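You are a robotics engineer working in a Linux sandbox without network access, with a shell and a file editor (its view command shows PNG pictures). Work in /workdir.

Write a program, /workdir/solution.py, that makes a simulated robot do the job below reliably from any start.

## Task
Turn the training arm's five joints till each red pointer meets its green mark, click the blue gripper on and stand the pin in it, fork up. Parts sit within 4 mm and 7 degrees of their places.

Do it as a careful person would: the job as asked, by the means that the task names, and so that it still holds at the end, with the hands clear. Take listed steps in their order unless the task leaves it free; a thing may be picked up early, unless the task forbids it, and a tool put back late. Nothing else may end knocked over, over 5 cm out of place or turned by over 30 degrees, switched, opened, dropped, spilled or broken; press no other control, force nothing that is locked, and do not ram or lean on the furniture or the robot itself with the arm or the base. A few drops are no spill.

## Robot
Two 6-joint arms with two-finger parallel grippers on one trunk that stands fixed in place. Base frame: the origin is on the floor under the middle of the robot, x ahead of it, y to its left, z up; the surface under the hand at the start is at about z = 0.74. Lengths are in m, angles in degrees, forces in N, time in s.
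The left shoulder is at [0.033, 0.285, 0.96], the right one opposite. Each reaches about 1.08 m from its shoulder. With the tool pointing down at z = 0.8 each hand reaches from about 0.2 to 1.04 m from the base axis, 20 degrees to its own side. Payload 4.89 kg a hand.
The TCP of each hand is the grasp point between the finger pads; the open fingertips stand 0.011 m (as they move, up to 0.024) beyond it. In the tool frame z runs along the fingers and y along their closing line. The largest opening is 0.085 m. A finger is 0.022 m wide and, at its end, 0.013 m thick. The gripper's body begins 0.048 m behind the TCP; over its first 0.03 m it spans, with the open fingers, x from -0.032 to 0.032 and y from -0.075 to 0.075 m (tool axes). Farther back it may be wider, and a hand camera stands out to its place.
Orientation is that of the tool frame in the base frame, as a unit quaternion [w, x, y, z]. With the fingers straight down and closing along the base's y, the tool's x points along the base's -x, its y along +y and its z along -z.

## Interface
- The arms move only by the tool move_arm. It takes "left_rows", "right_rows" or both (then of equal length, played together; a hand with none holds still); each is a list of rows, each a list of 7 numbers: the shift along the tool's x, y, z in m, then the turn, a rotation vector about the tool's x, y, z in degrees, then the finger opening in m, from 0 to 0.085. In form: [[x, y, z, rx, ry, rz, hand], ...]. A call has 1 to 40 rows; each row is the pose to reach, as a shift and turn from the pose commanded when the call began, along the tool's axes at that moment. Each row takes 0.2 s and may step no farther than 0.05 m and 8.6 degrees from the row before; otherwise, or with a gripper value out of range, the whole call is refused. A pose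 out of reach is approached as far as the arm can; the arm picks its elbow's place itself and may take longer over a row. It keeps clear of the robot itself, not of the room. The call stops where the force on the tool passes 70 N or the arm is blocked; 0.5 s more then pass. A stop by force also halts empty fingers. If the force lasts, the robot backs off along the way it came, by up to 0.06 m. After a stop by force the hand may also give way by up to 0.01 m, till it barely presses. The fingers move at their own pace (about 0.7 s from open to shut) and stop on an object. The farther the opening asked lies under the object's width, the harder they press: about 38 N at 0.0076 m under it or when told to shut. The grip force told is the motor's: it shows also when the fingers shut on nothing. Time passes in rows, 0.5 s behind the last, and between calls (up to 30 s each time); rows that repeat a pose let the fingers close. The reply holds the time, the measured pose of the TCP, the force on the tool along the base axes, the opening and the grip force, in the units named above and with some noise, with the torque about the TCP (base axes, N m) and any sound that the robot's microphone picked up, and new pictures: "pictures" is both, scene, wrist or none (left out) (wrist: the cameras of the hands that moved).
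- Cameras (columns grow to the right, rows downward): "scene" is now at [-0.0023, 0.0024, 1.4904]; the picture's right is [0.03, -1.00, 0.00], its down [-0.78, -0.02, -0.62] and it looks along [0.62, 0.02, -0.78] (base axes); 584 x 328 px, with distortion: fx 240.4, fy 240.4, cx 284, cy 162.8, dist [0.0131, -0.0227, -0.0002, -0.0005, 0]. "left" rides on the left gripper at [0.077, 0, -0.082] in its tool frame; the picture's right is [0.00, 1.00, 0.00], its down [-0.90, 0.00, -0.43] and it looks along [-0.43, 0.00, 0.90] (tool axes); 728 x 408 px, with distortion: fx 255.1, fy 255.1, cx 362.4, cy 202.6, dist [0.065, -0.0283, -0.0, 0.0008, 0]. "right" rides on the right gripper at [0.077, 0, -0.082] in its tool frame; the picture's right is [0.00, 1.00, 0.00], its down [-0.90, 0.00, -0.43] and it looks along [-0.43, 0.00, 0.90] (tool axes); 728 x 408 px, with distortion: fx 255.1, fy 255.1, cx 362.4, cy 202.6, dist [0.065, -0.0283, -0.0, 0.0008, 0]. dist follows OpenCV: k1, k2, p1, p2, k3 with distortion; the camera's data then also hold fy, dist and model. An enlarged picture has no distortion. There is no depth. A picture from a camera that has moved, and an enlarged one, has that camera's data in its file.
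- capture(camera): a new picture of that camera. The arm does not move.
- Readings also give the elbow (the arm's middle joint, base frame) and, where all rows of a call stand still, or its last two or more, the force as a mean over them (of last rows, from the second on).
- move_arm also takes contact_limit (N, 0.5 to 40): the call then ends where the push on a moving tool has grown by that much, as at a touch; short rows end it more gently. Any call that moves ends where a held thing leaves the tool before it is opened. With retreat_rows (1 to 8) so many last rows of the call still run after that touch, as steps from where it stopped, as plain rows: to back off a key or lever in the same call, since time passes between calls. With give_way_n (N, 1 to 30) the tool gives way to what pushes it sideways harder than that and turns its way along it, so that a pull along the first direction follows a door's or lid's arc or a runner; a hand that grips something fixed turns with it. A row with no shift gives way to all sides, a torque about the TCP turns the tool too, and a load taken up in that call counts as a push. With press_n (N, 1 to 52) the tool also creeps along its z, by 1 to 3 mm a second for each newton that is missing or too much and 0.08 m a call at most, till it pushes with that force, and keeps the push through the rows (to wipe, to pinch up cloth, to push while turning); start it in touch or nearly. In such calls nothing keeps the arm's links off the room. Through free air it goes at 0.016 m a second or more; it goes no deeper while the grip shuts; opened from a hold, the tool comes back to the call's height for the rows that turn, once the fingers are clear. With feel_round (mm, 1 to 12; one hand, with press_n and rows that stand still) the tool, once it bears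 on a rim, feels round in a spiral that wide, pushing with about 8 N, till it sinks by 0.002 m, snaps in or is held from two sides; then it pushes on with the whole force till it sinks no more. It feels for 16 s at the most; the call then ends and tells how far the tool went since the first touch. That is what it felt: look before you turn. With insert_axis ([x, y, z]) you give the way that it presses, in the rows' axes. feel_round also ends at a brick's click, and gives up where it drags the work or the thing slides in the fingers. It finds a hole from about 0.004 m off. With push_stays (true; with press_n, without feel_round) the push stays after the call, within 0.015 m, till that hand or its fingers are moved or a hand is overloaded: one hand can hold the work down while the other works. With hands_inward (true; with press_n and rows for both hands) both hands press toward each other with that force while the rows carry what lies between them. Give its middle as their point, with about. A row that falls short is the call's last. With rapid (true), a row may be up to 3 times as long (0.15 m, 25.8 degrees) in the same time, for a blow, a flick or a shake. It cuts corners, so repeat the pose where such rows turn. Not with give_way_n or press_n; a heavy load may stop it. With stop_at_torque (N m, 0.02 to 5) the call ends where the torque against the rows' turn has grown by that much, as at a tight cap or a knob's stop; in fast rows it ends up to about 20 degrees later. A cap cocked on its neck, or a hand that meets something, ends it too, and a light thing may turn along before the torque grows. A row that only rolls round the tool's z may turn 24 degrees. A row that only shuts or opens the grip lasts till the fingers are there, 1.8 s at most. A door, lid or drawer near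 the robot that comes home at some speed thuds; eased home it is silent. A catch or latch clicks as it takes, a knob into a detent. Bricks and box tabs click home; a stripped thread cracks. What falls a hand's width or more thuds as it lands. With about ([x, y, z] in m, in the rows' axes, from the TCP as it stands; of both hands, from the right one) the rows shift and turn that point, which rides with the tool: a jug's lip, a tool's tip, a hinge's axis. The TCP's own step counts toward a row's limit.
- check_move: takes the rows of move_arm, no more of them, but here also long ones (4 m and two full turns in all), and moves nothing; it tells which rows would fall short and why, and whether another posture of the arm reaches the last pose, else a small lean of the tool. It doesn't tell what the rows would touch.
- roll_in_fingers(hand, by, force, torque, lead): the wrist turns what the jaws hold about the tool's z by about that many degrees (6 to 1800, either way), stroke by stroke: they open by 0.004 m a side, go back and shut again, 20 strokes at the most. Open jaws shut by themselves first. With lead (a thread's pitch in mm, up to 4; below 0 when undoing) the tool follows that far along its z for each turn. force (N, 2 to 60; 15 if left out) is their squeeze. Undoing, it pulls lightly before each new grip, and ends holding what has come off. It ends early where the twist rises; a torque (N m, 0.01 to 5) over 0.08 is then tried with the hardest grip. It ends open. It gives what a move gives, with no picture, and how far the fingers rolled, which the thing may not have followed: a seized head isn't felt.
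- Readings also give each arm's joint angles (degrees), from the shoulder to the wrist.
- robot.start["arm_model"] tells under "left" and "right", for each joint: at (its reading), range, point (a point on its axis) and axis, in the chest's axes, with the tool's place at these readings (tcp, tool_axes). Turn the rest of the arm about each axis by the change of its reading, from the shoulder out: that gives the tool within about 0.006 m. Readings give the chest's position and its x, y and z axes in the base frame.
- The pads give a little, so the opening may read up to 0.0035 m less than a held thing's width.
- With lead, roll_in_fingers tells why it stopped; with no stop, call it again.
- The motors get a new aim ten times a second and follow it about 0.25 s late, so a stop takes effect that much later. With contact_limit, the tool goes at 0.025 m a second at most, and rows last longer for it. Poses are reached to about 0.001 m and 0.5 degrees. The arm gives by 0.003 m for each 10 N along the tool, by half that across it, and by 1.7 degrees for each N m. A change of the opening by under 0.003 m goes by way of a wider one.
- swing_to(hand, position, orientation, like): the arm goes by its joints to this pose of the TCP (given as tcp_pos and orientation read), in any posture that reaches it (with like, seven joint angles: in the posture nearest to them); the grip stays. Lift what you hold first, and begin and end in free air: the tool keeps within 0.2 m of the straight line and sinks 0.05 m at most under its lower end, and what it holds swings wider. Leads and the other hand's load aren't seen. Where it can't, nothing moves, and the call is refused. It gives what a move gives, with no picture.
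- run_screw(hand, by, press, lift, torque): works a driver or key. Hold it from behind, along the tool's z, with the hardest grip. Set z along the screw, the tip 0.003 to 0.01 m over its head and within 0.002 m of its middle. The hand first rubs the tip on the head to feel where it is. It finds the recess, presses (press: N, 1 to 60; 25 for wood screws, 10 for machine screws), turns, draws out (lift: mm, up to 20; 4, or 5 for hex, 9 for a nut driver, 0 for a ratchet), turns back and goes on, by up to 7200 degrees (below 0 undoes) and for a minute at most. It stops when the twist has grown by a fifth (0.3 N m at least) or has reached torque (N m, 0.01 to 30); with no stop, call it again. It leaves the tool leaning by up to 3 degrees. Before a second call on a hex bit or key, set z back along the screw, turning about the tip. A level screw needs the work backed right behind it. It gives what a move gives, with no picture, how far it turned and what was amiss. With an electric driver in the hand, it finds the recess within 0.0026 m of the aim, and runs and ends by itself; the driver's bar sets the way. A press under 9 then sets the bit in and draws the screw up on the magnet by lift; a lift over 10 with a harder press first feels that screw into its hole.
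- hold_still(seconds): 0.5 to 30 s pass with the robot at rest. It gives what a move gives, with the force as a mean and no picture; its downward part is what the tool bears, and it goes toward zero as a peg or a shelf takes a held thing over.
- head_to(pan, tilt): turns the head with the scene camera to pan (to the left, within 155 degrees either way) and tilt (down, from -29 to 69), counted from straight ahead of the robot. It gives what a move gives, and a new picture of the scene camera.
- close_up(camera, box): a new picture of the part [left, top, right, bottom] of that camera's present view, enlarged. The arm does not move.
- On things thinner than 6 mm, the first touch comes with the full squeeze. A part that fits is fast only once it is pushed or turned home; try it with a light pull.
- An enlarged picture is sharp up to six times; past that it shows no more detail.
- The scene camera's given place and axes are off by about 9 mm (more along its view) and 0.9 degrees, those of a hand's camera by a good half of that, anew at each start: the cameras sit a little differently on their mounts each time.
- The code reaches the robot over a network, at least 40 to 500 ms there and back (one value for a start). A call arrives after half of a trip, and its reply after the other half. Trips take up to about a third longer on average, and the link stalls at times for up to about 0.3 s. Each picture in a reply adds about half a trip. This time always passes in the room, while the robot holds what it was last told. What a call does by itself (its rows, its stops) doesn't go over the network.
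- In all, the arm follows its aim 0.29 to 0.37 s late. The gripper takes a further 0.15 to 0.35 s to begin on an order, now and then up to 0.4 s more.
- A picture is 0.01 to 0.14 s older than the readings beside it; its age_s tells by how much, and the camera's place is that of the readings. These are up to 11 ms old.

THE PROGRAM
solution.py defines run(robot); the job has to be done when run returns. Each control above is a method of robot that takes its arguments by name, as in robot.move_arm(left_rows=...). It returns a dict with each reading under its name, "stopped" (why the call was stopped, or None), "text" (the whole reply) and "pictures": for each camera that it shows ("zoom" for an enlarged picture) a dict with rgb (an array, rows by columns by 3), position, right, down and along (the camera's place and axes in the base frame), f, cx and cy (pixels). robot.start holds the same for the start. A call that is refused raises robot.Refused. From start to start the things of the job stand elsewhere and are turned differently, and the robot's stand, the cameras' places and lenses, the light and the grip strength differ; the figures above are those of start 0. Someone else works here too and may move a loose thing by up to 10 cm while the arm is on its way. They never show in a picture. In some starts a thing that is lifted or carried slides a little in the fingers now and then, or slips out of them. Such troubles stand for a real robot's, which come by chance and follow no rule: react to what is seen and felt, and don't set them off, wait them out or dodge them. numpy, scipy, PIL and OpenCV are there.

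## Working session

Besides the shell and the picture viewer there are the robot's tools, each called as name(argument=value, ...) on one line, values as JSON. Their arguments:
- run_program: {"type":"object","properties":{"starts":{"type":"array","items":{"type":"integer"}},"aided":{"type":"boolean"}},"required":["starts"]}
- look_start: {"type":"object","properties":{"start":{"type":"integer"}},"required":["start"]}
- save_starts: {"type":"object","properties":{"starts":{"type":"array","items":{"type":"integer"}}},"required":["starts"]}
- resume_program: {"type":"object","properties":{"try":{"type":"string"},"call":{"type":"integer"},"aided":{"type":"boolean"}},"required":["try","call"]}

Start 0 reads:
t: 0.0
left_tcp_pos: [0.5276, 0.1891, 1.0511]
left_orientation: [0.0, 0.0, 1.0, 0.0]
left_contact_force: [-0.7, 0.0, -0.5]
left_moment: [0.02, -0.02, 0.0]
left_width: 0.0851
left_grip_force: 0.1
left_joint angles: [11.4, 3.1, 0.0, 100.4, 103.5, 90.0, 11.4]
left_elbow: [0.0786, 0.4084, 1.3873]
right_tcp_pos: [0.6783, -0.279, 1.0728]
right_orientation: [0.0, 0.0, 1.0, 0.0]
right_contact_force: [0.4, 0.1, 0.5]
right_moment: [0.01, 0.01, 0.02]
right_width: 0.0851
right_grip_force: 0.0
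right_joint angles: [0.6, 17.9, 0.0, 79.3, 97.2, 90.0, 0.6]
right_elbow: [0.1914, -0.4131, 1.3652]
chest position: [0.0001, -0.0002, 0.9601]
chest axes: [[1.0, 0.0004, 0.0], [-0.0004, 1.0, 0.0], [0.0, 0.0, 1.0]]
head pan, tilt: [1.7, 51.3]
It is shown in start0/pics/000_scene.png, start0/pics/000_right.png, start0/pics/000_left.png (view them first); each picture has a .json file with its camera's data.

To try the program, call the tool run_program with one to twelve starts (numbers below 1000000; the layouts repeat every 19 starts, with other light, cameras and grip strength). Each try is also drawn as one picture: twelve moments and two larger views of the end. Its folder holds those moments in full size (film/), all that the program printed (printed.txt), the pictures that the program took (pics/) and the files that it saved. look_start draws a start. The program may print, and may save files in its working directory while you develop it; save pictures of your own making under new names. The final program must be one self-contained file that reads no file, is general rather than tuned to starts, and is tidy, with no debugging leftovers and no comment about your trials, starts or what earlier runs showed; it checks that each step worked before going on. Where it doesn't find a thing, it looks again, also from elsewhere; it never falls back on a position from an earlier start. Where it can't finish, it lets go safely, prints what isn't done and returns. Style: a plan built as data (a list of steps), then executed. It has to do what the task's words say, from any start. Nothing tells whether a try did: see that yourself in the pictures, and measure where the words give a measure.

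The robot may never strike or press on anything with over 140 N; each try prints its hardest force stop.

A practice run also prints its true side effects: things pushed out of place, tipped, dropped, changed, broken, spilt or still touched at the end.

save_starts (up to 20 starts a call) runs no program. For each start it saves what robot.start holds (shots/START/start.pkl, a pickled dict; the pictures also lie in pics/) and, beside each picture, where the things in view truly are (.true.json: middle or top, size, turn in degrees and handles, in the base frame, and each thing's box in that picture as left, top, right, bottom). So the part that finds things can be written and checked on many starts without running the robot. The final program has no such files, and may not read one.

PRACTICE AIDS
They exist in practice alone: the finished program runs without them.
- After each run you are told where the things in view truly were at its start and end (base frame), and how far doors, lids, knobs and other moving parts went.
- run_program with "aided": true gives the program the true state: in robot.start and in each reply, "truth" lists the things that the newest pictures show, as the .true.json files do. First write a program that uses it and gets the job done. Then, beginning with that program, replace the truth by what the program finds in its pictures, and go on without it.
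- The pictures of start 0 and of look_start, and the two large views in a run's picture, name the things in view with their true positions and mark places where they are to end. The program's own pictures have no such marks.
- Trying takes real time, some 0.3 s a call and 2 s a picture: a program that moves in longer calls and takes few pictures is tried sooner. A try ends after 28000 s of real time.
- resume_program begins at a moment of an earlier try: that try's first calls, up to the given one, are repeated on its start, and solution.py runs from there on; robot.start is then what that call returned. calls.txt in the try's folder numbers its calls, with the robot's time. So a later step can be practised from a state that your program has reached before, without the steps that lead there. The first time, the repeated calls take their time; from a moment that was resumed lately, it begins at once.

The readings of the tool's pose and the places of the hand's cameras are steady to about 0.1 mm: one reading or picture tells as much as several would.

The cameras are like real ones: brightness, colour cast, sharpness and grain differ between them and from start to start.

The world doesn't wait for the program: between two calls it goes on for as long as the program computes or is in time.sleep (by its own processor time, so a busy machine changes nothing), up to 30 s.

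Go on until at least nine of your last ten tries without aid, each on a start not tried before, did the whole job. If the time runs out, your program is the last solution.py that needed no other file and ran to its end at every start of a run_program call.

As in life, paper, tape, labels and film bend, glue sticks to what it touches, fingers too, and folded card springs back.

```bash
cd /workdir; ls -laR . | head -50; cat start0/pics/*.json; nproc; free -g; python3 -c "import cv2, numpy, scipy; print(cv2.__version__, numpy.__version__, scipy.__version__)"
```

```text
.:
total 16
drwxr-xr-x  4 agent agent 4096 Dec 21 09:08 .
drwxr-xr-x 22 root  root  4096 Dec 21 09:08 ..
drwxr-xr-x  2 agent agent 4096 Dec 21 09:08 pics
drwxr-xr-x  3 agent agent 4096 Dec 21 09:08 start0

./pics:
total 8
drwxr-xr-x 2 agent agent 4096 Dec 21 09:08 .
drwxr-xr-x 4 agent agent 4096 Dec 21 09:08 ..

./start0:
total 12
drwxr-xr-x 3 agent agent 4096 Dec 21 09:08 .
drwxr-xr-x 4 agent agent 4096 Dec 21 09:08 ..
drwxr-xr-x 2 agent agent 4096 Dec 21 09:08 pics

./start0/pics:
total 1004
drwxr-xr-x 2 agent agent   4096 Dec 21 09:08 .
drwxr-xr-x 3 agent agent   4096 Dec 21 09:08 ..
-rw-r--r-- 1 agent agent    268 Jan  1  1970 000_left.json
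-rw-r--r-- 1 agent agent 353692 Jan  1  1970 000_left.png
-rw-r--r-- 1 agent agent    270 Jan  1  1970 000_right.json
-rw-r--r-- 1 agent agent 378403 Jan  1  1970 000_right.png
-rw-r--r-- 1 agent agent    279 Jan  1  1970 000_scene.json
-rw-r--r-- 1 agent agent 269727 Jan  1  1970 000_scene.png
{"position": [0.451, 0.1894, 1.1331], "right": [0.0003, 1.0, -0.0014], "down": [0.9023, 0.0003, 0.431], "along": [0.431, -0.0013, -0.9023], "f": 255.1, "cx": 362.4, "cy": 202.6, "fy": 255.1, "dist": [0.065, -0.0283, -0.0, 0.0008, 0], "model": "radial", "age_s": 0.043}{"position": [0.6015, -0.2788, 1.1544], "right": [0.0005, 1.0, -0.0012], "down": [0.9025, -0.0, 0.4307], "along": [0.4307, -0.0014, -0.9025], "f": 255.1, "cx": 362.4, "cy": 202.6, "fy": 255.1, "dist": [0.065, -0.0283, -0.0, 0.0008, 0], "model": "radial", "age_s": 0.049}{"position": [-0.0023, 0.0024, 1.4904], "right": [0.0298, -0.9996, 0.0], "down": [-0.7803, -0.0233, -0.6249], "along": [0.6247, 0.0186, -0.7807], "f": 240.4, "cx": 284.0, "cy": 162.8, "fy": 240.4, "dist": [0.0131, -0.0227, -0.0002, -0.0005, 0], "model": "radial", "age_s": 0.013}2
               total        used        free      shared  buff/cache   available
Mem:               3           0           3           0           0           3
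Swap:              0           0           0
4.12.0 2.3.5 1.16.1
```

View /workdir/start0/pics/000_scene.png

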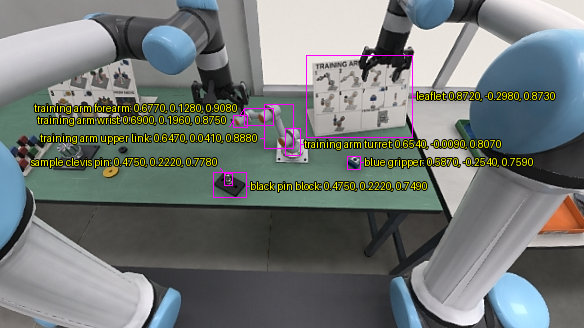

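View /workdir/start0/pics/000_right.png

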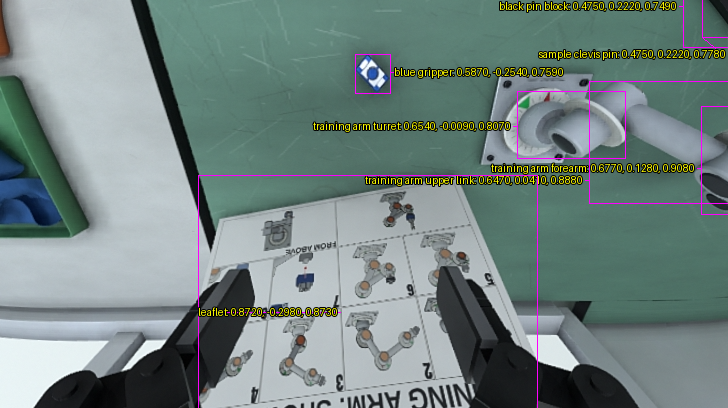

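View /workdir/start0/pics/000_left.png

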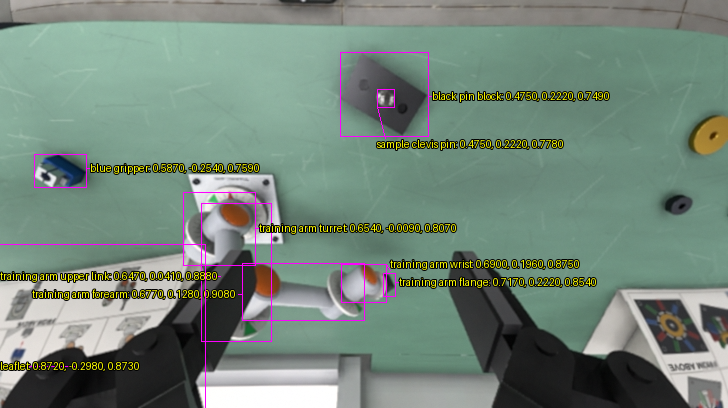

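save_starts(starts=[0,1,2,3,4,5,6,7,8,9,10,11,12,13,14,15,16,17,18])

```text
shots/0: start.pkl, pics/000_scene.true.json, pics/000_right.true.json, pics/000_left.true.json
shots/1: start.pkl, pics/000_scene.true.json, pics/000_right.true.json, pics/000_left.true.json
shots/2: start.pkl, pics/000_scene.true.json, pics/000_right.true.json, pics/000_left.true.json
shots/3: start.pkl, pics/000_scene.true.json, pics/000_right.true.json, pics/000_left.true.json
shots/4: start.pkl, pics/000_scene.true.json, pics/000_right.true.json, pics/000_left.true.json
shots/5: start.pkl, pics/000_scene.true.json, pics/000_right.true.json, pics/000_left.true.json
shots/6: start.pkl, pics/000_scene.true.json, pics/000_right.true.json, pics/000_left.true.json
shots/7: start.pkl, pics/000_scene.true.json, pics/000_right.true.json, pics/000_left.true.json
shots/8: start.pkl, pics/000_scene.true.json, pics/000_right.true.json, pics/000_left.true.json
shots/9: start.pkl, pics/000_scene.true.json, pics/000_right.true.json, pics/000_left.true.json
shots/10: start.pkl, pics/000_scene.true.json, pics/000_right.true.json, pics/000_left.true.json
shots/11: start.pkl, pics/000_scene.true.json, pics/000_right.true.json, pics/000_left.true.json
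shots/12: start.pkl, pics/000_scene.true.json, pics/000_right.true.json, pics/000_left.true.json
shots/13: start.pkl, pics/000_scene.true.json, pics/000_right.true.json, pics/000_left.true.json
shots/14: start.pkl, pics/000_scene.true.json, pics/000_right.true.json, pics/000_left.true.json
shots/15: start.pkl, pics/000_scene.true.json, pics/000_right.true.json, pics/000_left.true.json
shots/16: start.pkl, pics/000_scene.true.json, pics/000_right.true.json, pics/000_left.true.json
shots/17: start.pkl, pics/000_scene.true.json, pics/000_right.true.json, pics/000_left.true.json
shots/18: start.pkl, pics/000_scene.true.json, pics/000_right.true.json, pics/000_left.true.json
```

look_start(start=1)

```text
t: 0.0
left_tcp_pos: [0.5742, 0.3567, 1.0016]
left_orientation: [0.0, 0.0, 1.0, 0.0]
left_contact_force: [0.3, 0.0, 0.3]
left_moment: [0.0, 0.0, -0.01]
left_width: 0.0849
left_grip_force: 0.0
left_joint angles: [-8.0, 4.6, 0.0, 106.3, 110.9, 90.0, -8.0]
left_elbow: [0.0961, 0.4178, 1.3804]
right_tcp_pos: [0.5365, -0.1624, 1.0132]
right_orientation: [0.0, 0.0, 1.0, 0.0]
right_contact_force: [-0.1, 0.2, 0.4]
right_moment: [0.01, -0.01, 0.0]
right_width: 0.0852
right_grip_force: 0.0
right_joint angles: [14.1, 7.3, 0.0, 101.6, 108.8, 90.0, 14.1]
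right_elbow: [0.1115, -0.3982, 1.382]
chest position: [0.0002, 0.0001, 0.96]
chest axes: [[1.0, 0.0, 0.0], [0.0, 1.0, 0.0], [0.0, 0.0, 1.0]]
head pan, tilt: [1.9, 53.5]
pictures: runs/002_start1/pics/000_scene.png, runs/002_start1/pics/000_right.png, runs/002_start1/pics/000_left.png
```

```bash
cd /workdir; cat shots/0/pics/000_scene.true.json; echo; cat shots/0/pics/000_left.true.json; echo; python3 -c "
import pickle
s=pickle.load(open('shots/0/start.pkl','rb'))
for k,v in s.items():
    if k=='pictures':
        for c,p in v.items(): print(c,{a:(b if a!='rgb' else b.shape) for a,b in p.items()})
    else: print(k,repr(v))
"; ls shots/0/pics
```

```text
{"time_s": 0.0, "things": [{"name": "sample clevis pin", "centre": [0.475, 0.222, 0.778], "size": [0.018, 0.018, 0.068], "yaw": -94.0, "tilt": 0, "foot_top_z": [0.744, 0.812], "box": [224, 173, 232, 185]}, {"name": "blue gripper", "centre": [0.587, -0.254, 0.759], "size": [0.042, 0.025, 0.038], "yaw": -133.0, "tilt": 0, "foot_top_z": [0.74, 0.777], "box": [347, 156, 360, 169]}, {"name": "training arm forearm", "centre": [0.677, 0.128, 0.908], "handles": [[0.678, 0.126, 0.909]], "moves": "turns", "axis": [-0.71, 0.71, 0.0], "pivot": [0.641, 0.089, 0.939], "now": -60.0, "shut_open": [-60.0, 0.0], "box": [244, 108, 273, 125]}, {"name": "training arm wrist", "centre": [0.69, 0.196, 0.875], "handles": [[0.698, 0.203, 0.869]], "moves": "turns", "axis": [-0.71, 0.71, 0.0], "pivot": [0.686, 0.191, 0.879], "now": 120.0, "shut_open": [120.0, 0.0], "box": [233, 115, 247, 127]}, {"name": "training arm upper link", "centre": [0.647, 0.041, 0.888], "handles": [[0.648, 0.04, 0.887]], "moves": "turns", "axis": [-0.71, 0.71, 0.0], "pivot": [0.627, 0.019, 0.835], "now": 60.0, "shut_open": [60.0, 0.0], "box": [264, 104, 293, 148]}, {"name":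 "training arm flange", "centre": [0.717, 0.222, 0.854], "handles": [[0.717, 0.222, 0.853]], "moves": "turns", "axis": [0.61, 0.61, -0.5], "pivot": [0.708, 0.213, 0.861], "now": 90.0, "shut_open": [90.0, 0.0]}, {"name": "black pin block", "centre": [0.475, 0.222, 0.749], "size": [0.1, 0.06, 0.018], "yaw": -118.0, "tilt": 0, "foot_top_z": [0.74, 0.758], "box": [213, 172, 246, 197]}, {"name": "leaflet", "centre": [0.872, -0.298, 0.873], "size": [0.42, 0.193, 0.265], "yaw": -79.0, "tilt": 0, "foot_top_z": [0.74, 1.005], "box": [306, 55, 412, 137]}, {"name": "training arm turret", "centre": [0.654, -0.009, 0.807], "handles": [[0.655, -0.01, 0.835]], "moves": "turns", "axis": [0.0, 0.0, 1.0], "pivot": [0.655, -0.01, 0.762], "now": -45.0, "shut_open": [-45.0, 0.0], "box": [285, 128, 300, 155]}]}
{"time_s": 0.0, "things": [{"name": "sample clevis pin", "centre": [0.475, 0.222, 0.778], "size": [0.018, 0.018, 0.068], "yaw": -94.0, "tilt": 0, "foot_top_z": [0.744, 0.812], "box": [377, 89, 394, 107]}, {"name": "blue gripper", "centre": [0.587, -0.254, 0.759], "size": [0.042, 0.025, 0.038], "yaw": -133.0, "tilt": 0, "foot_top_z": [0.74, 0.777], "box": [34, 154, 86, 187]}, {"name": "training arm forearm", "centre": [0.677, 0.128, 0.908], "handles": [[0.678, 0.126, 0.909]], "moves": "turns", "axis": [-0.71, 0.71, 0.0], "pivot": [0.641, 0.089, 0.939], "now": -60.0, "shut_open": [-60.0, 0.0], "box": [242, 263, 364, 320]}, {"name": "training arm wrist", "centre": [0.69, 0.196, 0.875], "handles": [[0.698, 0.203, 0.869]], "moves": "turns", "axis": [-0.71, 0.71, 0.0], "pivot": [0.686, 0.191, 0.879], "now": 120.0, "shut_open": [120.0, 0.0], "box": [341, 264, 386, 302]}, {"name": "training arm upper link", "centre": [0.647, 0.041, 0.888], "handles": [[0.648, 0.04, 0.887]], "moves": "turns", "axis":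 [-0.71, 0.71, 0.0], "pivot": [0.627, 0.019, 0.835], "now": 60.0, "shut_open": [60.0, 0.0], "box": [201, 203, 271, 341]}, {"name": "training arm flange", "centre": [0.717, 0.222, 0.854], "handles": [[0.717, 0.222, 0.853]], "moves": "turns", "axis": [0.61, 0.61, -0.5], "pivot": [0.708, 0.213, 0.861], "now": 90.0, "shut_open": [90.0, 0.0], "box": [383, 273, 395, 296]}, {"name": "black pin block", "centre": [0.475, 0.222, 0.749], "size": [0.1, 0.06, 0.018], "yaw": -118.0, "tilt": 0, "foot_top_z": [0.74, 0.758], "box": [340, 52, 428, 136]}, {"name": "leaflet", "centre": [0.872, -0.298, 0.873], "size": [0.42, 0.193, 0.265], "yaw": -79.0, "tilt": 0, "foot_top_z": [0.74, 1.005], "box": [-52, 244, 205, 485]}, {"name": "training arm turret", "centre": [0.654, -0.009, 0.807], "handles": [[0.655, -0.01, 0.835]], "moves": "turns", "axis": [0.0, 0.0, 1.0], "pivot": [0.655, -0.01, 0.762], "now": -45.0, "shut_open": [-45.0, 0.0], "box": [183, 192, 255, 265]}]}
stopped None
text 't: 0.0\nleft_tcp_pos: [0.5276, 0.1891, 1.0511]\nleft_orientation: [0.0, 0.0, 1.0, 0.0]\nleft_contact_force: [-0.7, 0.0, -0.5]\nleft_moment: [0.02, -0.02, 0.0]\nleft_width: 0.0851\nleft_grip_force: 0.1\nleft_joint angles: [11.4, 3.1, 0.0, 100.4, 103.5, 90.0, 11.4]\nleft_elbow: [0.0786, 0.4084, 1.3873]\nright_tcp_pos: [0.6783, -0.279, 1.0728]\nright_orientation: [0.0, 0.0, 1.0, 0.0]\nright_contact_force: [0.4, 0.1, 0.5]\nright_moment: [0.01, 0.01, 0.02]\nright_width: 0.0851\nright_grip_force: 0.0\nright_joint angles: [0.6, 17.9, 0.0, 79.3, 97.2, 90.0, 0.6]\nright_elbow: [0.1914, -0.4131, 1.3652]\nchest position: [0.0001, -0.0002, 0.9601]\nchest axes: [[1.0, 0.0004, 0.0], [-0.0004, 1.0, 0.0], [0.0, 0.0, 1.0]]\nhead pan, tilt: [1.7, 51.3]'
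t 0.0
left_tcp_pos [0.5276, 0.1891, 1.0511]
left_orientation [0.0, 0.0, 1.0, 0.0]
left_contact_force [-0.7, 0.0, -0.5]
left_moment [0.02, -0.02, 0.0]
left_width 0.0851
left_grip_force 0.1
left_joint angles [11.4, 3.1, 0.0, 100.4, 103.5, 90.0, 11.4]
left_elbow [0.0786, 0.4084, 1.3873]
right_tcp_pos [0.6783, -0.279, 1.0728]
right_orientation [0.0, 0.0, 1.0, 0.0]
right_contact_force [0.4, 0.1, 0.5]
right_moment [0.01, 0.01, 0.02]
right_width 0.0851
right_grip_force 0.0
right_joint angles [0.6, 17.9, 0.0, 79.3, 97.2, 90.0, 0.6]
right_elbow [0.1914, -0.4131, 1.3652]
chest position [0.0001, -0.0002, 0.9601]
chest axes [[1.0, 0.0004, 0.0], [-0.0004, 1.0, 0.0], [0.0, 0.0, 1.0]]
head pan, tilt [1.7, 51.3]
scene {'position': array([-0.0023,  0.0024,  1.4904]), 'right': array([ 0.0298, -0.9996,  0.    ]), 'down': array([-0.7803, -0.0233, -0.6249]), 'along': array([ 0.6247,  0.0186, -0.7807]), 'f': 240.4, 'cx': 284.0, 'cy': 162.8, 'fy': 240.4, 'dist': array([ 0.0131, -0.0227, -0.0002, -0.0005,  0.    ]), 'model': 'radial', 'age_s': 0.013, 'rgb': (328, 584, 3)}
right {'position': array([ 0.6015, -0.2788,  1.1544]), 'right': array([ 5.0e-04,  1.0e+00, -1.2e-03]), 'down': array([ 0.9025, -0.    ,  0.4307]), 'along': array([ 0.4307, -0.0014, -0.9025]), 'f': 255.1, 'cx': 362.4, 'cy': 202.6, 'fy': 255.1, 'dist': array([ 0.065 , -0.0283, -0.    ,  0.0008,  0.    ]), 'model': 'radial', 'age_s': 0.049, 'rgb': (408, 728, 3)}
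left {'position': array([0.451 , 0.1894, 1.1331]), 'right': array([ 3.0e-04,  1.0e+00, -1.4e-03]), 'down': array([9.023e-01, 3.000e-04, 4.310e-01]), 'along': array([ 0.431 , -0.0013, -0.9023]), 'f': 255.1, 'cx': 362.4, 'cy': 202.6, 'fy': 255.1, 'dist': array([ 0.065 , -0.0283, -0.    ,  0.0008,  0.    ]), 'model': 'radial', 'age_s': 0.043, 'rgb': (408, 728, 3)}
arm_model {'left': {'at': [11.4, 3.09, 0.0, 100.38, 103.47, 90.0, 11.42], 'range': [[-170.0, 170.0], [-95.0, 112.0], [0.0, 0.0], [2.0, 164.0], [-66.0, 273.0], [-170.0, 170.0], [-175.0, 175.0]], 'point': [[0.06, 0.42, 0.0], [0.0327, 0.2847, 0.0], [0.0327, 0.2847, 0.0], [0.0811, 0.4086, 0.4244], [0.4548, 0.3333, 0.3331], [0.4297, 0.2088, 0.3331], [0.5277, 0.189, 0.2331]], 'axis': [[0.0, 0.0, -1.0], [0.1976, 0.9803, 0.0], [0.0, 0.0, 0.0], [0.1976, 0.9803, 0.0], [-0.1976, -0.9803, 0.0], [0.9803, -0.1976, 0.0], [0.0, 0.0001, 1.0]], 'slides': [False, False, False, False, False, False, False], 'tcp': [0.5277, 0.189, 0.091], 'tool_axes': [[-1.0, -0.0004, 0.0], [-0.0004, 1.0, -0.0001], [0.0, -0.0001, -1.0]]}, 'right': {'at': [0.62, 17.92, 0.0, 79.32, 97.24, 90.01, 0.6], 'range': [[-170.0, 170.0], [-95.0, 112.0], [0.0, 0.0], [2.0, 164.0], [-66.0, 273.0], [-170.0, 170.0], [-175.0, 175.0]], 'point': [[0.06, -0.42, 0.0], [0.0585, -0.282, 0.0], [0.0585, -0.282, 0.0], [0.1907, -0.4116, 0.4044], [0.5796, -0.4074, 0.355], [0.5782, -0.2804, 0.355], [0.6782, -0.2793, 0.255]], 'axis': [[0.0, 0.0, 1.0], [-0.0109, 0.9999, 0.0], [0.0, 0.0, 0.0], [-0.0109, 0.9999, 0.0], [0.0109, -0.9999, 0.0], [-0.9999, -0.0109, 0.0], [0.0, -0.0001, -1.0]], 'slides': [False, False, False, False, False, False, False], 'tcp': [0.6782, -0.2793, 0.1129], 'tool_axes': [[-1.0, -0.0004, 0.0], [-0.0004, 1.0, -0.0001], [0.0, -0.0001, -1.0]]}}
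000_left.json
000_left.png
000_left.true.json
000_right.json
000_right.png
000_right.true.json
000_scene.json
000_scene.png
000_scene.true.json
```

View /workdir/runs/002_start1/pics/000_scene.png

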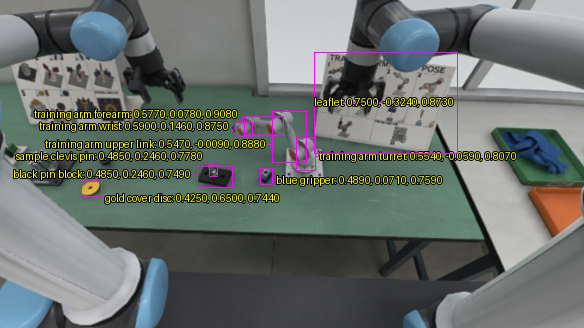

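View /workdir/runs/002_start1/pics/000_right.png

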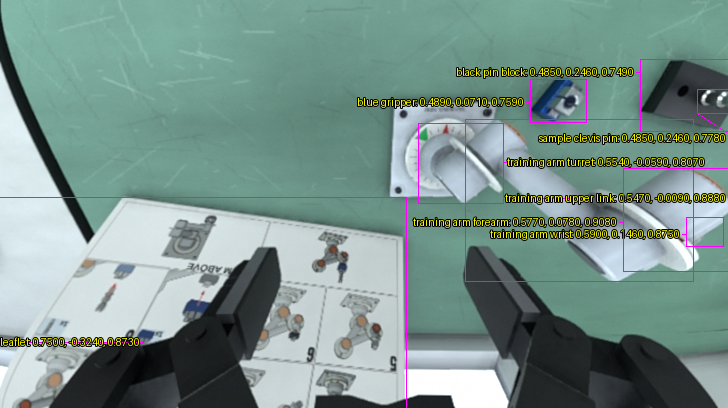

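```bash
cd /workdir; cat > tab.py <<'E'
import json,glob,pickle
for s in range(19):
    th={}
    for c in ['scene','left','right']:
        for t in json.load(open(f'shots/{s}/pics/000_{c}.true.json'))['things']:
            th[t['name']]=t
    st=pickle.load(open(f'shots/{s}/start.pkl','rb'))
    print('---',s, st['left_tcp_pos'], st['right_tcp_pos'], st['chest position'], st['head pan, tilt'])
    for n in sorted(th):
        t=th[n]
        if 'pivot' in t: print('  ',n[13:].ljust(12),t['pivot'],t['axis'],t['now'],t['shut_open'])
        else: print('  ',n.ljust(20),t['centre'],t['size'],t['yaw'],t['tilt'])
E
python3 tab.py
```

```text
--- 0 [0.5276, 0.1891, 1.0511] [0.6783, -0.279, 1.0728] [0.0001, -0.0002, 0.9601] [1.7, 51.3]
   black pin block      [0.475, 0.222, 0.749] [0.1, 0.06, 0.018] -118.0 0
   blue gripper         [0.587, -0.254, 0.759] [0.042, 0.025, 0.038] -133.0 0
   leaflet              [0.872, -0.298, 0.873] [0.42, 0.193, 0.265] -79.0 0
   sample clevis pin    [0.475, 0.222, 0.778] [0.018, 0.018, 0.068] -94.0 0
   flange       [0.708, 0.213, 0.861] [0.61, 0.61, -0.5] 90.0 [90.0, 0.0]
   forearm      [0.641, 0.089, 0.939] [-0.71, 0.71, 0.0] -60.0 [-60.0, 0.0]
   turret       [0.655, -0.01, 0.762] [0.0, 0.0, 1.0] -45.0 [-45.0, 0.0]
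   upper link   [0.627, 0.019, 0.835] [-0.71, 0.71, 0.0] 60.0 [60.0, 0.0]
   wrist        [0.686, 0.191, 0.879] [-0.71, 0.71, 0.0] 120.0 [120.0, 0.0]
--- 1 [0.5742, 0.3567, 1.0016] [0.5365, -0.1624, 1.0132] [0.0002, 0.0001, 0.96] [1.9, 53.5]
   black pin block      [0.485, 0.246, 0.749] [0.1, 0.06, 0.018] -101.0 0
   blue gripper         [0.489, 0.071, 0.759] [0.042, 0.025, 0.038] -29.0 0
   gold cover disc      [0.425, 0.65, 0.744] [0.056, 0.053, 0.009] -90.0 0
   leaflet              [0.75, -0.324, 0.873] [0.42, 0.193, 0.265] -100.0 0
   sample clevis pin    [0.485, 0.246, 0.778] [0.018, 0.018, 0.068] -77.0 0
   flange       [0.608, 0.163, 0.861] [0.61, 0.61, -0.5] 90.0 [90.0, 0.0]
   forearm      [0.541, 0.039, 0.939] [-0.71, 0.71, 0.0] -60.0 [-60.0, 0.0]
   turret       [0.555, -0.06, 0.762] [0.0, 0.0, 1.0] -45.0 [-45.0, 0.0]
   upper link   [0.527, -0.032, 0.835] [-0.71, 0.71, 0.0] 60.0 [60.0, 0.0]
   wrist        [0.586, 0.141, 0.879] [-0.71, 0.71, 0.0] 120.0 [120.0, 0.0]
--- 2 [0.5658, 0.199, 1.0484] [0.7226, -0.3012, 1.0055] [0.0001, -0.0, 0.9601] [2.5, 50.7]
   black pin block      [0.642, 0.145, 0.749] [0.1, 0.06, 0.018] -61.0 0
   blue gripper         [0.555, 0.006, 0.759] [0.042, 0.025, 0.038] -12.0 0
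   leaflet              [0.805, -0.328, 0.873] [0.42, 0.193, 0.265] -90.0 0
   sample clevis pin    [0.642, 0.145, 0.778] [0.018, 0.018, 0.068] -37.0 0
   flange       [0.658, 0.113, 0.861] [0.61, 0.61, -0.5] 90.0 [90.0, 0.0]
   forearm      [0.591, -0.011, 0.939] [-0.71, 0.71, 0.0] -60.0 [-60.0, 0.0]
   turret       [0.605, -0.11, 0.762] [0.0, 0.0, 1.0] -45.0 [-45.0, 0.0]
   upper link   [0.577, -0.081, 0.835] [-0.71, 0.71, 0.0] 60.0 [60.0, 0.0]
   wrist        [0.636, 0.091, 0.879] [-0.71, 0.71, 0.0] 120.0 [120.0, 0.0]
--- 3 [0.544, 0.1347, 1.0741] [0.6415, -0.4319, 1.0017] [-0.0001, -0.0, 0.9601] [0.8, 55.2]
   black pin block      [0.499, 0.07, 0.749] [0.1, 0.06, 0.018] -99.0 0
   blue gripper         [0.495, -0.258, 0.759] [0.042, 0.025, 0.038] 154.0 0
   leaflet              [0.764, -0.33, 0.873] [0.42, 0.193, 0.265] -82.0 0
   sample clevis pin    [0.499, 0.07, 0.778] [0.018, 0.018, 0.068] -75.0 0
   flange       [0.608, 0.113, 0.861] [0.61, 0.61, -0.5] 90.0 [90.0, 0.0]
   forearm      [0.541, -0.011, 0.939] [-0.71, 0.71, 0.0] -60.0 [-60.0, 0.0]
   turret       [0.555, -0.11, 0.762] [0.0, 0.0, 1.0] -45.0 [-45.0, 0.0]
   upper link   [0.527, -0.082, 0.835] [-0.71, 0.71, 0.0] 60.0 [60.0, 0.0]
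   wrist        [0.586, 0.091, 0.879] [-0.71, 0.71, 0.0] 120.0 [120.0, 0.0]
--- 4 [0.5507, 0.1056, 1.0634] [0.5981, -0.3907, 0.9883] [-0.0001, -0.0001, 0.9601] [-7.7, 42.4]
   black pin block      [0.845, 0.104, 0.749] [0.1, 0.06, 0.018] -72.0 0
   blue gripper         [0.718, -0.394, 0.759] [0.042, 0.025, 0.038] 9.0 0
   leaflet              [0.988, -0.417, 0.873] [0.42, 0.193, 0.265] -104.0 0
   sample clevis pin    [0.845, 0.104, 0.778] [0.018, 0.018, 0.068] -48.0 0
   flange       [0.858, 0.063, 0.861] [0.61, 0.61, -0.5] 90.0 [90.0, 0.0]
   forearm      [0.791, -0.061, 0.939] [-0.71, 0.71, 0.0] -60.0 [-60.0, 0.0]
   turret       [0.805, -0.16, 0.762] [0.0, 0.0, 1.0] -45.0 [-45.0, 0.0]
   upper link   [0.777, -0.132, 0.835] [-0.71, 0.71, 0.0] 60.0 [60.0, 0.0]
   wrist        [0.836, 0.041, 0.879] [-0.71, 0.71, 0.0] 120.0 [120.0, 0.0]
--- 5 [0.6539, 0.0506, 1.0113] [0.5097, -0.4347, 1.0051] [0.0001, 0.0001, 0.96] [-2.8, 61.0]
   black pin block      [0.303, 0.033, 0.749] [0.1, 0.06, 0.018] -64.0 0
   blue gripper         [0.413, -0.237, 0.759] [0.042, 0.025, 0.038] -4.0 0
   leaflet              [0.642, -0.393, 0.873] [0.42, 0.193, 0.265] -103.0 0
   sample clevis pin    [0.303, 0.033, 0.778] [0.018, 0.018, 0.068] -40.0 0
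   flange       [0.508, 0.113, 0.861] [0.61, 0.61, -0.5] 90.0 [90.0, 0.0]
   forearm      [0.441, -0.011, 0.939] [-0.71, 0.71, 0.0] -60.0 [-60.0, 0.0]
   turret       [0.455, -0.11, 0.762] [0.0, 0.0, 1.0] -45.0 [-45.0, 0.0]
   upper link   [0.427, -0.082, 0.835] [-0.71, 0.71, 0.0] 60.0 [60.0, 0.0]
   wrist        [0.486, 0.091, 0.879] [-0.71, 0.71, 0.0] 120.0 [120.0, 0.0]
--- 6 [0.5656, 0.2545, 1.0474] [0.5222, -0.2812, 1.0547] [-0.0, 0.0002, 0.9601] [5.1, 62.6]
   black pin block      [0.424, 0.096, 0.749] [0.1, 0.06, 0.018] -85.0 0
   blue gripper         [0.3, -0.067, 0.759] [0.042, 0.025, 0.038] 54.0 0
   leaflet              [0.596, -0.343, 0.873] [0.42, 0.193, 0.265] -108.0 0
   sample clevis pin    [0.424, 0.096, 0.778] [0.018, 0.018, 0.068] -61.0 0
   flange       [0.508, 0.113, 0.861] [0.61, 0.61, -0.5] 90.0 [90.0, 0.0]
   forearm      [0.441, -0.011, 0.939] [-0.71, 0.71, 0.0] -60.0 [-60.0, 0.0]
   turret       [0.455, -0.11, 0.762] [0.0, 0.0, 1.0] -45.0 [-45.0, 0.0]
   upper link   [0.427, -0.082, 0.835] [-0.71, 0.71, 0.0] 60.0 [60.0, 0.0]
   wrist        [0.486, 0.091, 0.879] [-0.71, 0.71, 0.0] 120.0 [120.0, 0.0]
--- 7 [0.6958, 0.249, 1.0292] [0.6088, -0.2908, 1.0068] [0.0, -0.0001, 0.9602] [-5.8, 60.1]
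   black pin block      [0.35, 0.236, 0.749] [0.1, 0.06, 0.018] -117.0 0
   blue gripper         [0.339, -0.167, 0.759] [0.042, 0.025, 0.038] 23.0 0
   leaflet              [0.66, -0.25, 0.873] [0.42, 0.193, 0.265] -100.0 0
   sample clevis pin    [0.35, 0.236, 0.778] [0.018, 0.018, 0.068] -93.0 0
   flange       [0.558, 0.163, 0.861] [0.61, 0.61, -0.5] 90.0 [90.0, 0.0]
   forearm      [0.491, 0.039, 0.939] [-0.71, 0.71, 0.0] -60.0 [-60.0, 0.0]
   turret       [0.505, -0.06, 0.762] [0.0, 0.0, 1.0] -45.0 [-45.0, 0.0]
   upper link   [0.477, -0.032, 0.835] [-0.71, 0.71, 0.0] 60.0 [60.0, 0.0]
   wrist        [0.536, 0.141, 0.879] [-0.71, 0.71, 0.0] 120.0 [120.0, 0.0]
--- 8 [0.4192, 0.5637, 1.0954] [0.5279, -0.3599, 1.0812] [-0.0001, -0.0, 0.96] [-6.3, 42.1]
   blue gripper         [0.706, -0.317, 0.759] [0.042, 0.025, 0.038] -41.0 0
   gold cover disc      [0.675, 0.55, 0.744] [0.056, 0.053, 0.009] -90.0 0
   sample clevis pin    [0.877, 0.128, 0.778] [0.018, 0.018, 0.068] -60.0 0
   turret       [0.805, -0.16, 0.762] [0.0, 0.0, 1.0] -45.0 [-45.0, 0.0]
   upper link   [0.777, -0.132, 0.835] [-0.71, 0.71, 0.0] 60.0 [60.0, 0.0]
--- 9 [0.5671, 0.1774, 1.0877] [0.5714, -0.2477, 1.0255] [0.0002, 0.0001, 0.96] [-1.4, 48.5]
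   black pin block      [0.707, 0.157, 0.749] [0.1, 0.06, 0.018] -125.0 0
   blue gripper         [0.54, -0.197, 0.759] [0.042, 0.025, 0.038] 86.0 0
   leaflet              [0.829, -0.283, 0.873] [0.42, 0.193, 0.265] -108.0 0
   sample clevis pin    [0.707, 0.157, 0.778] [0.018, 0.018, 0.068] -101.0 0
   flange       [0.708, 0.213, 0.861] [0.61, 0.61, -0.5] 90.0 [90.0, 0.0]
   forearm      [0.641, 0.089, 0.939] [-0.71, 0.71, 0.0] -60.0 [-60.0, 0.0]
   turret       [0.655, -0.01, 0.762] [0.0, 0.0, 1.0] -45.0 [-45.0, 0.0]
   upper link   [0.627, 0.018, 0.835] [-0.71, 0.71, 0.0] 60.0 [60.0, 0.0]
   wrist        [0.686, 0.191, 0.879] [-0.71, 0.71, 0.0] 120.0 [120.0, 0.0]
--- 10 [0.5392, 0.1531, 1.0886] [0.691, -0.3882, 1.0611] [0.0001, 0.0001, 0.96] [-16.8, 55.3]
   black pin block      [0.527, 0.072, 0.749] [0.1, 0.06, 0.018] -74.0 0
   blue gripper         [0.52, -0.268, 0.759] [0.042, 0.025, 0.038] 174.0 0
   leaflet              [0.747, -0.276, 0.873] [0.42, 0.193, 0.265] -90.0 0
   sample clevis pin    [0.527, 0.072, 0.778] [0.018, 0.018, 0.068] -50.0 0
   flange       [0.558, 0.113, 0.861] [0.61, 0.61, -0.5] 90.0 [90.0, 0.0]
   forearm      [0.491, -0.011, 0.939] [-0.71, 0.71, 0.0] -60.0 [-60.0, 0.0]
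   turret       [0.505, -0.11, 0.762] [0.0, 0.0, 1.0] -45.0 [-45.0, 0.0]
   upper link   [0.477, -0.082, 0.835] [-0.71, 0.71, 0.0] 60.0 [60.0, 0.0]
   wrist        [0.536, 0.091, 0.879] [-0.71, 0.71, 0.0] 120.0 [120.0, 0.0]
--- 11 [0.6019, 0.23, 1.0641] [0.6698, -0.4174, 1.0322] [-0.0001, -0.0, 0.9604] [-7.6, 55.4]
   black pin block      [0.479, 0.203, 0.749] [0.1, 0.06, 0.018] -91.0 0
   blue gripper         [0.4, -0.267, 0.759] [0.042, 0.025, 0.038] 147.0 0
   leaflet              [0.682, -0.327, 0.873] [0.42, 0.193, 0.265] -93.0 0
   sample clevis pin    [0.479, 0.203, 0.778] [0.018, 0.018, 0.068] -67.0 0
   flange       [0.558, 0.163, 0.861] [0.61, 0.61, -0.5] 90.0 [90.0, 0.0]
   forearm      [0.491, 0.039, 0.939] [-0.71, 0.71, 0.0] -60.0 [-60.0, 0.0]
   turret       [0.505, -0.06, 0.762] [0.0, 0.0, 1.0] -45.0 [-45.0, 0.0]
   upper link   [0.477, -0.032, 0.835] [-0.71, 0.71, 0.0] 60.0 [60.0, 0.0]
   wrist        [0.536, 0.141, 0.879] [-0.71, 0.71, 0.0] 120.0 [120.0, 0.0]
--- 12 [0.5536, 0.0867, 1.0905] [0.5611, -0.3872, 1.0596] [0.0001, 0.0001, 0.96] [-14.6, 51.3]
   black pin block      [0.631, 0.044, 0.749] [0.1, 0.06, 0.018] -104.0 0
   blue gripper         [0.523, -0.308, 0.759] [0.042, 0.025, 0.038] 55.0 0
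   leaflet              [0.744, -0.271, 0.873] [0.42, 0.193, 0.265] -107.0 0
   sample clevis pin    [0.631, 0.044, 0.778] [0.018, 0.018, 0.068] -80.0 0
   flange       [0.608, 0.113, 0.861] [0.61, 0.61, -0.5] 90.0 [90.0, 0.0]
   forearm      [0.541, -0.011, 0.939] [-0.71, 0.71, 0.0] -60.0 [-60.0, 0.0]
   turret       [0.555, -0.11, 0.762] [0.0, 0.0, 1.0] -45.0 [-45.0, 0.0]
   upper link   [0.527, -0.082, 0.835] [-0.71, 0.71, 0.0] 60.0 [60.0, 0.0]
   wrist        [0.586, 0.091, 0.879] [-0.71, 0.71, 0.0] 120.0 [120.0, 0.0]
--- 13 [0.6802, 0.3379, 1.0613] [0.6615, -0.2979, 1.0348] [0.0002, 0.0001, 0.9599] [-5.2, 55.5]
   black pin block      [0.441, 0.219, 0.749] [0.1, 0.06, 0.018] -77.0 0
   blue gripper         [0.454, -0.159, 0.759] [0.042, 0.025, 0.038] -91.0 0
   leaflet              [0.769, -0.246, 0.873] [0.42, 0.193, 0.265] -92.0 0
   sample clevis pin    [0.441, 0.219, 0.778] [0.018, 0.018, 0.068] -53.0 0
   flange       [0.608, 0.163, 0.861] [0.61, 0.61, -0.5] 90.0 [90.0, 0.0]
   forearm      [0.541, 0.039, 0.939] [-0.71, 0.71, 0.0] -60.0 [-60.0, 0.0]
   turret       [0.555, -0.06, 0.762] [0.0, 0.0, 1.0] -45.0 [-45.0, 0.0]
   upper link   [0.527, -0.032, 0.835] [-0.71, 0.71, 0.0] 60.0 [60.0, 0.0]
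   wrist        [0.586, 0.141, 0.879] [-0.71, 0.71, 0.0] 120.0 [120.0, 0.0]
--- 14 [0.5901, 0.3176, 0.9885] [0.6621, -0.2276, 1.0301] [-0.0001, 0.0, 0.96] [4.2, 51.6]
   black pin block      [0.631, 0.195, 0.749] [0.1, 0.06, 0.018] -113.0 0
   blue gripper         [0.518, -0.14, 0.759] [0.042, 0.025, 0.038] 4.0 0
   leaflet              [0.835, -0.289, 0.873] [0.42, 0.193, 0.265] -95.0 0
   sample clevis pin    [0.631, 0.195, 0.778] [0.018, 0.018, 0.068] -89.0 0
   flange       [0.658, 0.213, 0.861] [0.61, 0.61, -0.5] 90.0 [90.0, 0.0]
   forearm      [0.591, 0.089, 0.939] [-0.71, 0.71, 0.0] -60.0 [-60.0, 0.0]
   turret       [0.605, -0.01, 0.762] [0.0, 0.0, 1.0] -45.0 [-45.0, 0.0]
   upper link   [0.577, 0.018, 0.835] [-0.71, 0.71, 0.0] 60.0 [60.0, 0.0]
   wrist        [0.636, 0.191, 0.879] [-0.71, 0.71, 0.0] 120.0 [120.0, 0.0]
--- 15 [0.5561, 0.0685, 1.0375] [0.5507, -0.342, 1.0078] [0.0001, -0.0001, 0.9599] [2.4, 59.2]
   black pin block      [0.469, 0.021, 0.749] [0.1, 0.06, 0.018] -92.0 0
   blue gripper         [0.373, -0.151, 0.759] [0.042, 0.025, 0.038] -69.0 0
   leaflet              [0.796, -0.395, 0.873] [0.42, 0.193, 0.265] -88.0 0
   sample clevis pin    [0.469, 0.021, 0.778] [0.018, 0.018, 0.068] -68.0 0
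   flange       [0.608, 0.063, 0.861] [0.61, 0.61, -0.5] 90.0 [90.0, 0.0]
   forearm      [0.541, -0.061, 0.939] [-0.71, 0.71, 0.0] -60.0 [-60.0, 0.0]
   turret       [0.555, -0.16, 0.762] [0.0, 0.0, 1.0] -45.0 [-45.0, 0.0]
   upper link   [0.527, -0.132, 0.835] [-0.71, 0.71, 0.0] 60.0 [60.0, 0.0]
   wrist        [0.586, 0.041, 0.879] [-0.71, 0.71, 0.0] 120.0 [120.0, 0.0]
--- 16 [0.6433, 0.3276, 0.9999] [0.5271, -0.1904, 1.0865] [-0.0001, 0.0001, 0.96] [6.6, 57.2]
   black pin block      [0.566, 0.211, 0.749] [0.1, 0.06, 0.018] -66.0 0
   blue gripper         [0.371, -0.135, 0.759] [0.042, 0.025, 0.038] 110.0 0
   leaflet              [0.734, -0.22, 0.873] [0.42, 0.193, 0.265] -111.0 0
   sample clevis pin    [0.566, 0.211, 0.778] [0.018, 0.018, 0.068] -42.0 0
   flange       [0.608, 0.163, 0.861] [0.61, 0.61, -0.5] 90.0 [90.0, 0.0]
   forearm      [0.541, 0.039, 0.939] [-0.71, 0.71, 0.0] -60.0 [-60.0, 0.0]
   turret       [0.555, -0.06, 0.762] [0.0, 0.0, 1.0] -45.0 [-45.0, 0.0]
   upper link   [0.527, -0.032, 0.835] [-0.71, 0.71, 0.0] 60.0 [60.0, 0.0]
   wrist        [0.586, 0.141, 0.879] [-0.71, 0.71, 0.0] 120.0 [120.0, 0.0]
--- 17 [0.5437, 0.1369, 1.0511] [0.5462, -0.2942, 0.9866] [-0.0001, -0.0001, 0.96] [-3.2, 55.2]
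   black pin block      [0.572, 0.236, 0.749] [0.1, 0.06, 0.018] -71.0 0
   blue gripper         [0.433, -0.283, 0.759] [0.042, 0.025, 0.038] -52.0 0
   leaflet              [0.644, -0.291, 0.873] [0.42, 0.193, 0.265] -106.0 0
   sample clevis pin    [0.572, 0.236, 0.778] [0.018, 0.018, 0.068] -47.0 0
   flange       [0.558, 0.163, 0.861] [0.61, 0.61, -0.5] 90.0 [90.0, 0.0]
   forearm      [0.491, 0.039, 0.939] [-0.71, 0.71, 0.0] -60.0 [-60.0, 0.0]
   turret       [0.505, -0.06, 0.762] [0.0, 0.0, 1.0] -45.0 [-45.0, 0.0]
   upper link   [0.477, -0.032, 0.835] [-0.71, 0.71, 0.0] 60.0 [60.0, 0.0]
   wrist        [0.536, 0.141, 0.879] [-0.71, 0.71, 0.0] 120.0 [120.0, 0.0]
--- 18 [0.5477, 0.1202, 1.0247] [0.5441, -0.2729, 1.0159] [0.0001, 0.0001, 0.96] [-10.8, 55.2]
   black pin block      [0.508, 0.163, 0.749] [0.1, 0.06, 0.018] -117.0 0
   blue gripper         [0.519, -0.226, 0.759] [0.042, 0.025, 0.038] 125.0 0
   leaflet              [0.804, -0.299, 0.873] [0.42, 0.193, 0.265] -92.0 0
   sample clevis pin    [0.508, 0.163, 0.778] [0.018, 0.018, 0.068] -93.0 0
   flange       [0.608, 0.113, 0.861] [0.61, 0.61, -0.5] 90.0 [90.0, 0.0]
   forearm      [0.541, -0.011, 0.939] [-0.71, 0.71, 0.0] -60.0 [-60.0, 0.0]
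   turret       [0.555, -0.11, 0.762] [0.0, 0.0, 1.0] -45.0 [-45.0, 0.0]
   upper link   [0.527, -0.082, 0.835] [-0.71, 0.71, 0.0] 60.0 [60.0, 0.0]
   wrist        [0.586, 0.091, 0.879] [-0.71, 0.71, 0.0] 120.0 [120.0, 0.0]
```

```bash
cd /workdir; python3 -c "
import pickle,numpy as np,cv2
ims=[pickle.load(open(f'shots/{s}/start.pkl','rb'))['pictures']['scene']['rgb'] for s in range(19)]
ims.append(np.zeros_like(ims[0]))
for k in range(2):
    sub=ims[k*10:k*10+10]+[np.zeros_like(ims[0])]*2
    m=np.vstack([np.hstack(sub[i*3:i*3+3]) for i in range(4)])
    cv2.imwrite(f'pics/m{k}.png',m[:,:,::-1])
"
```

```text
(no output)
```

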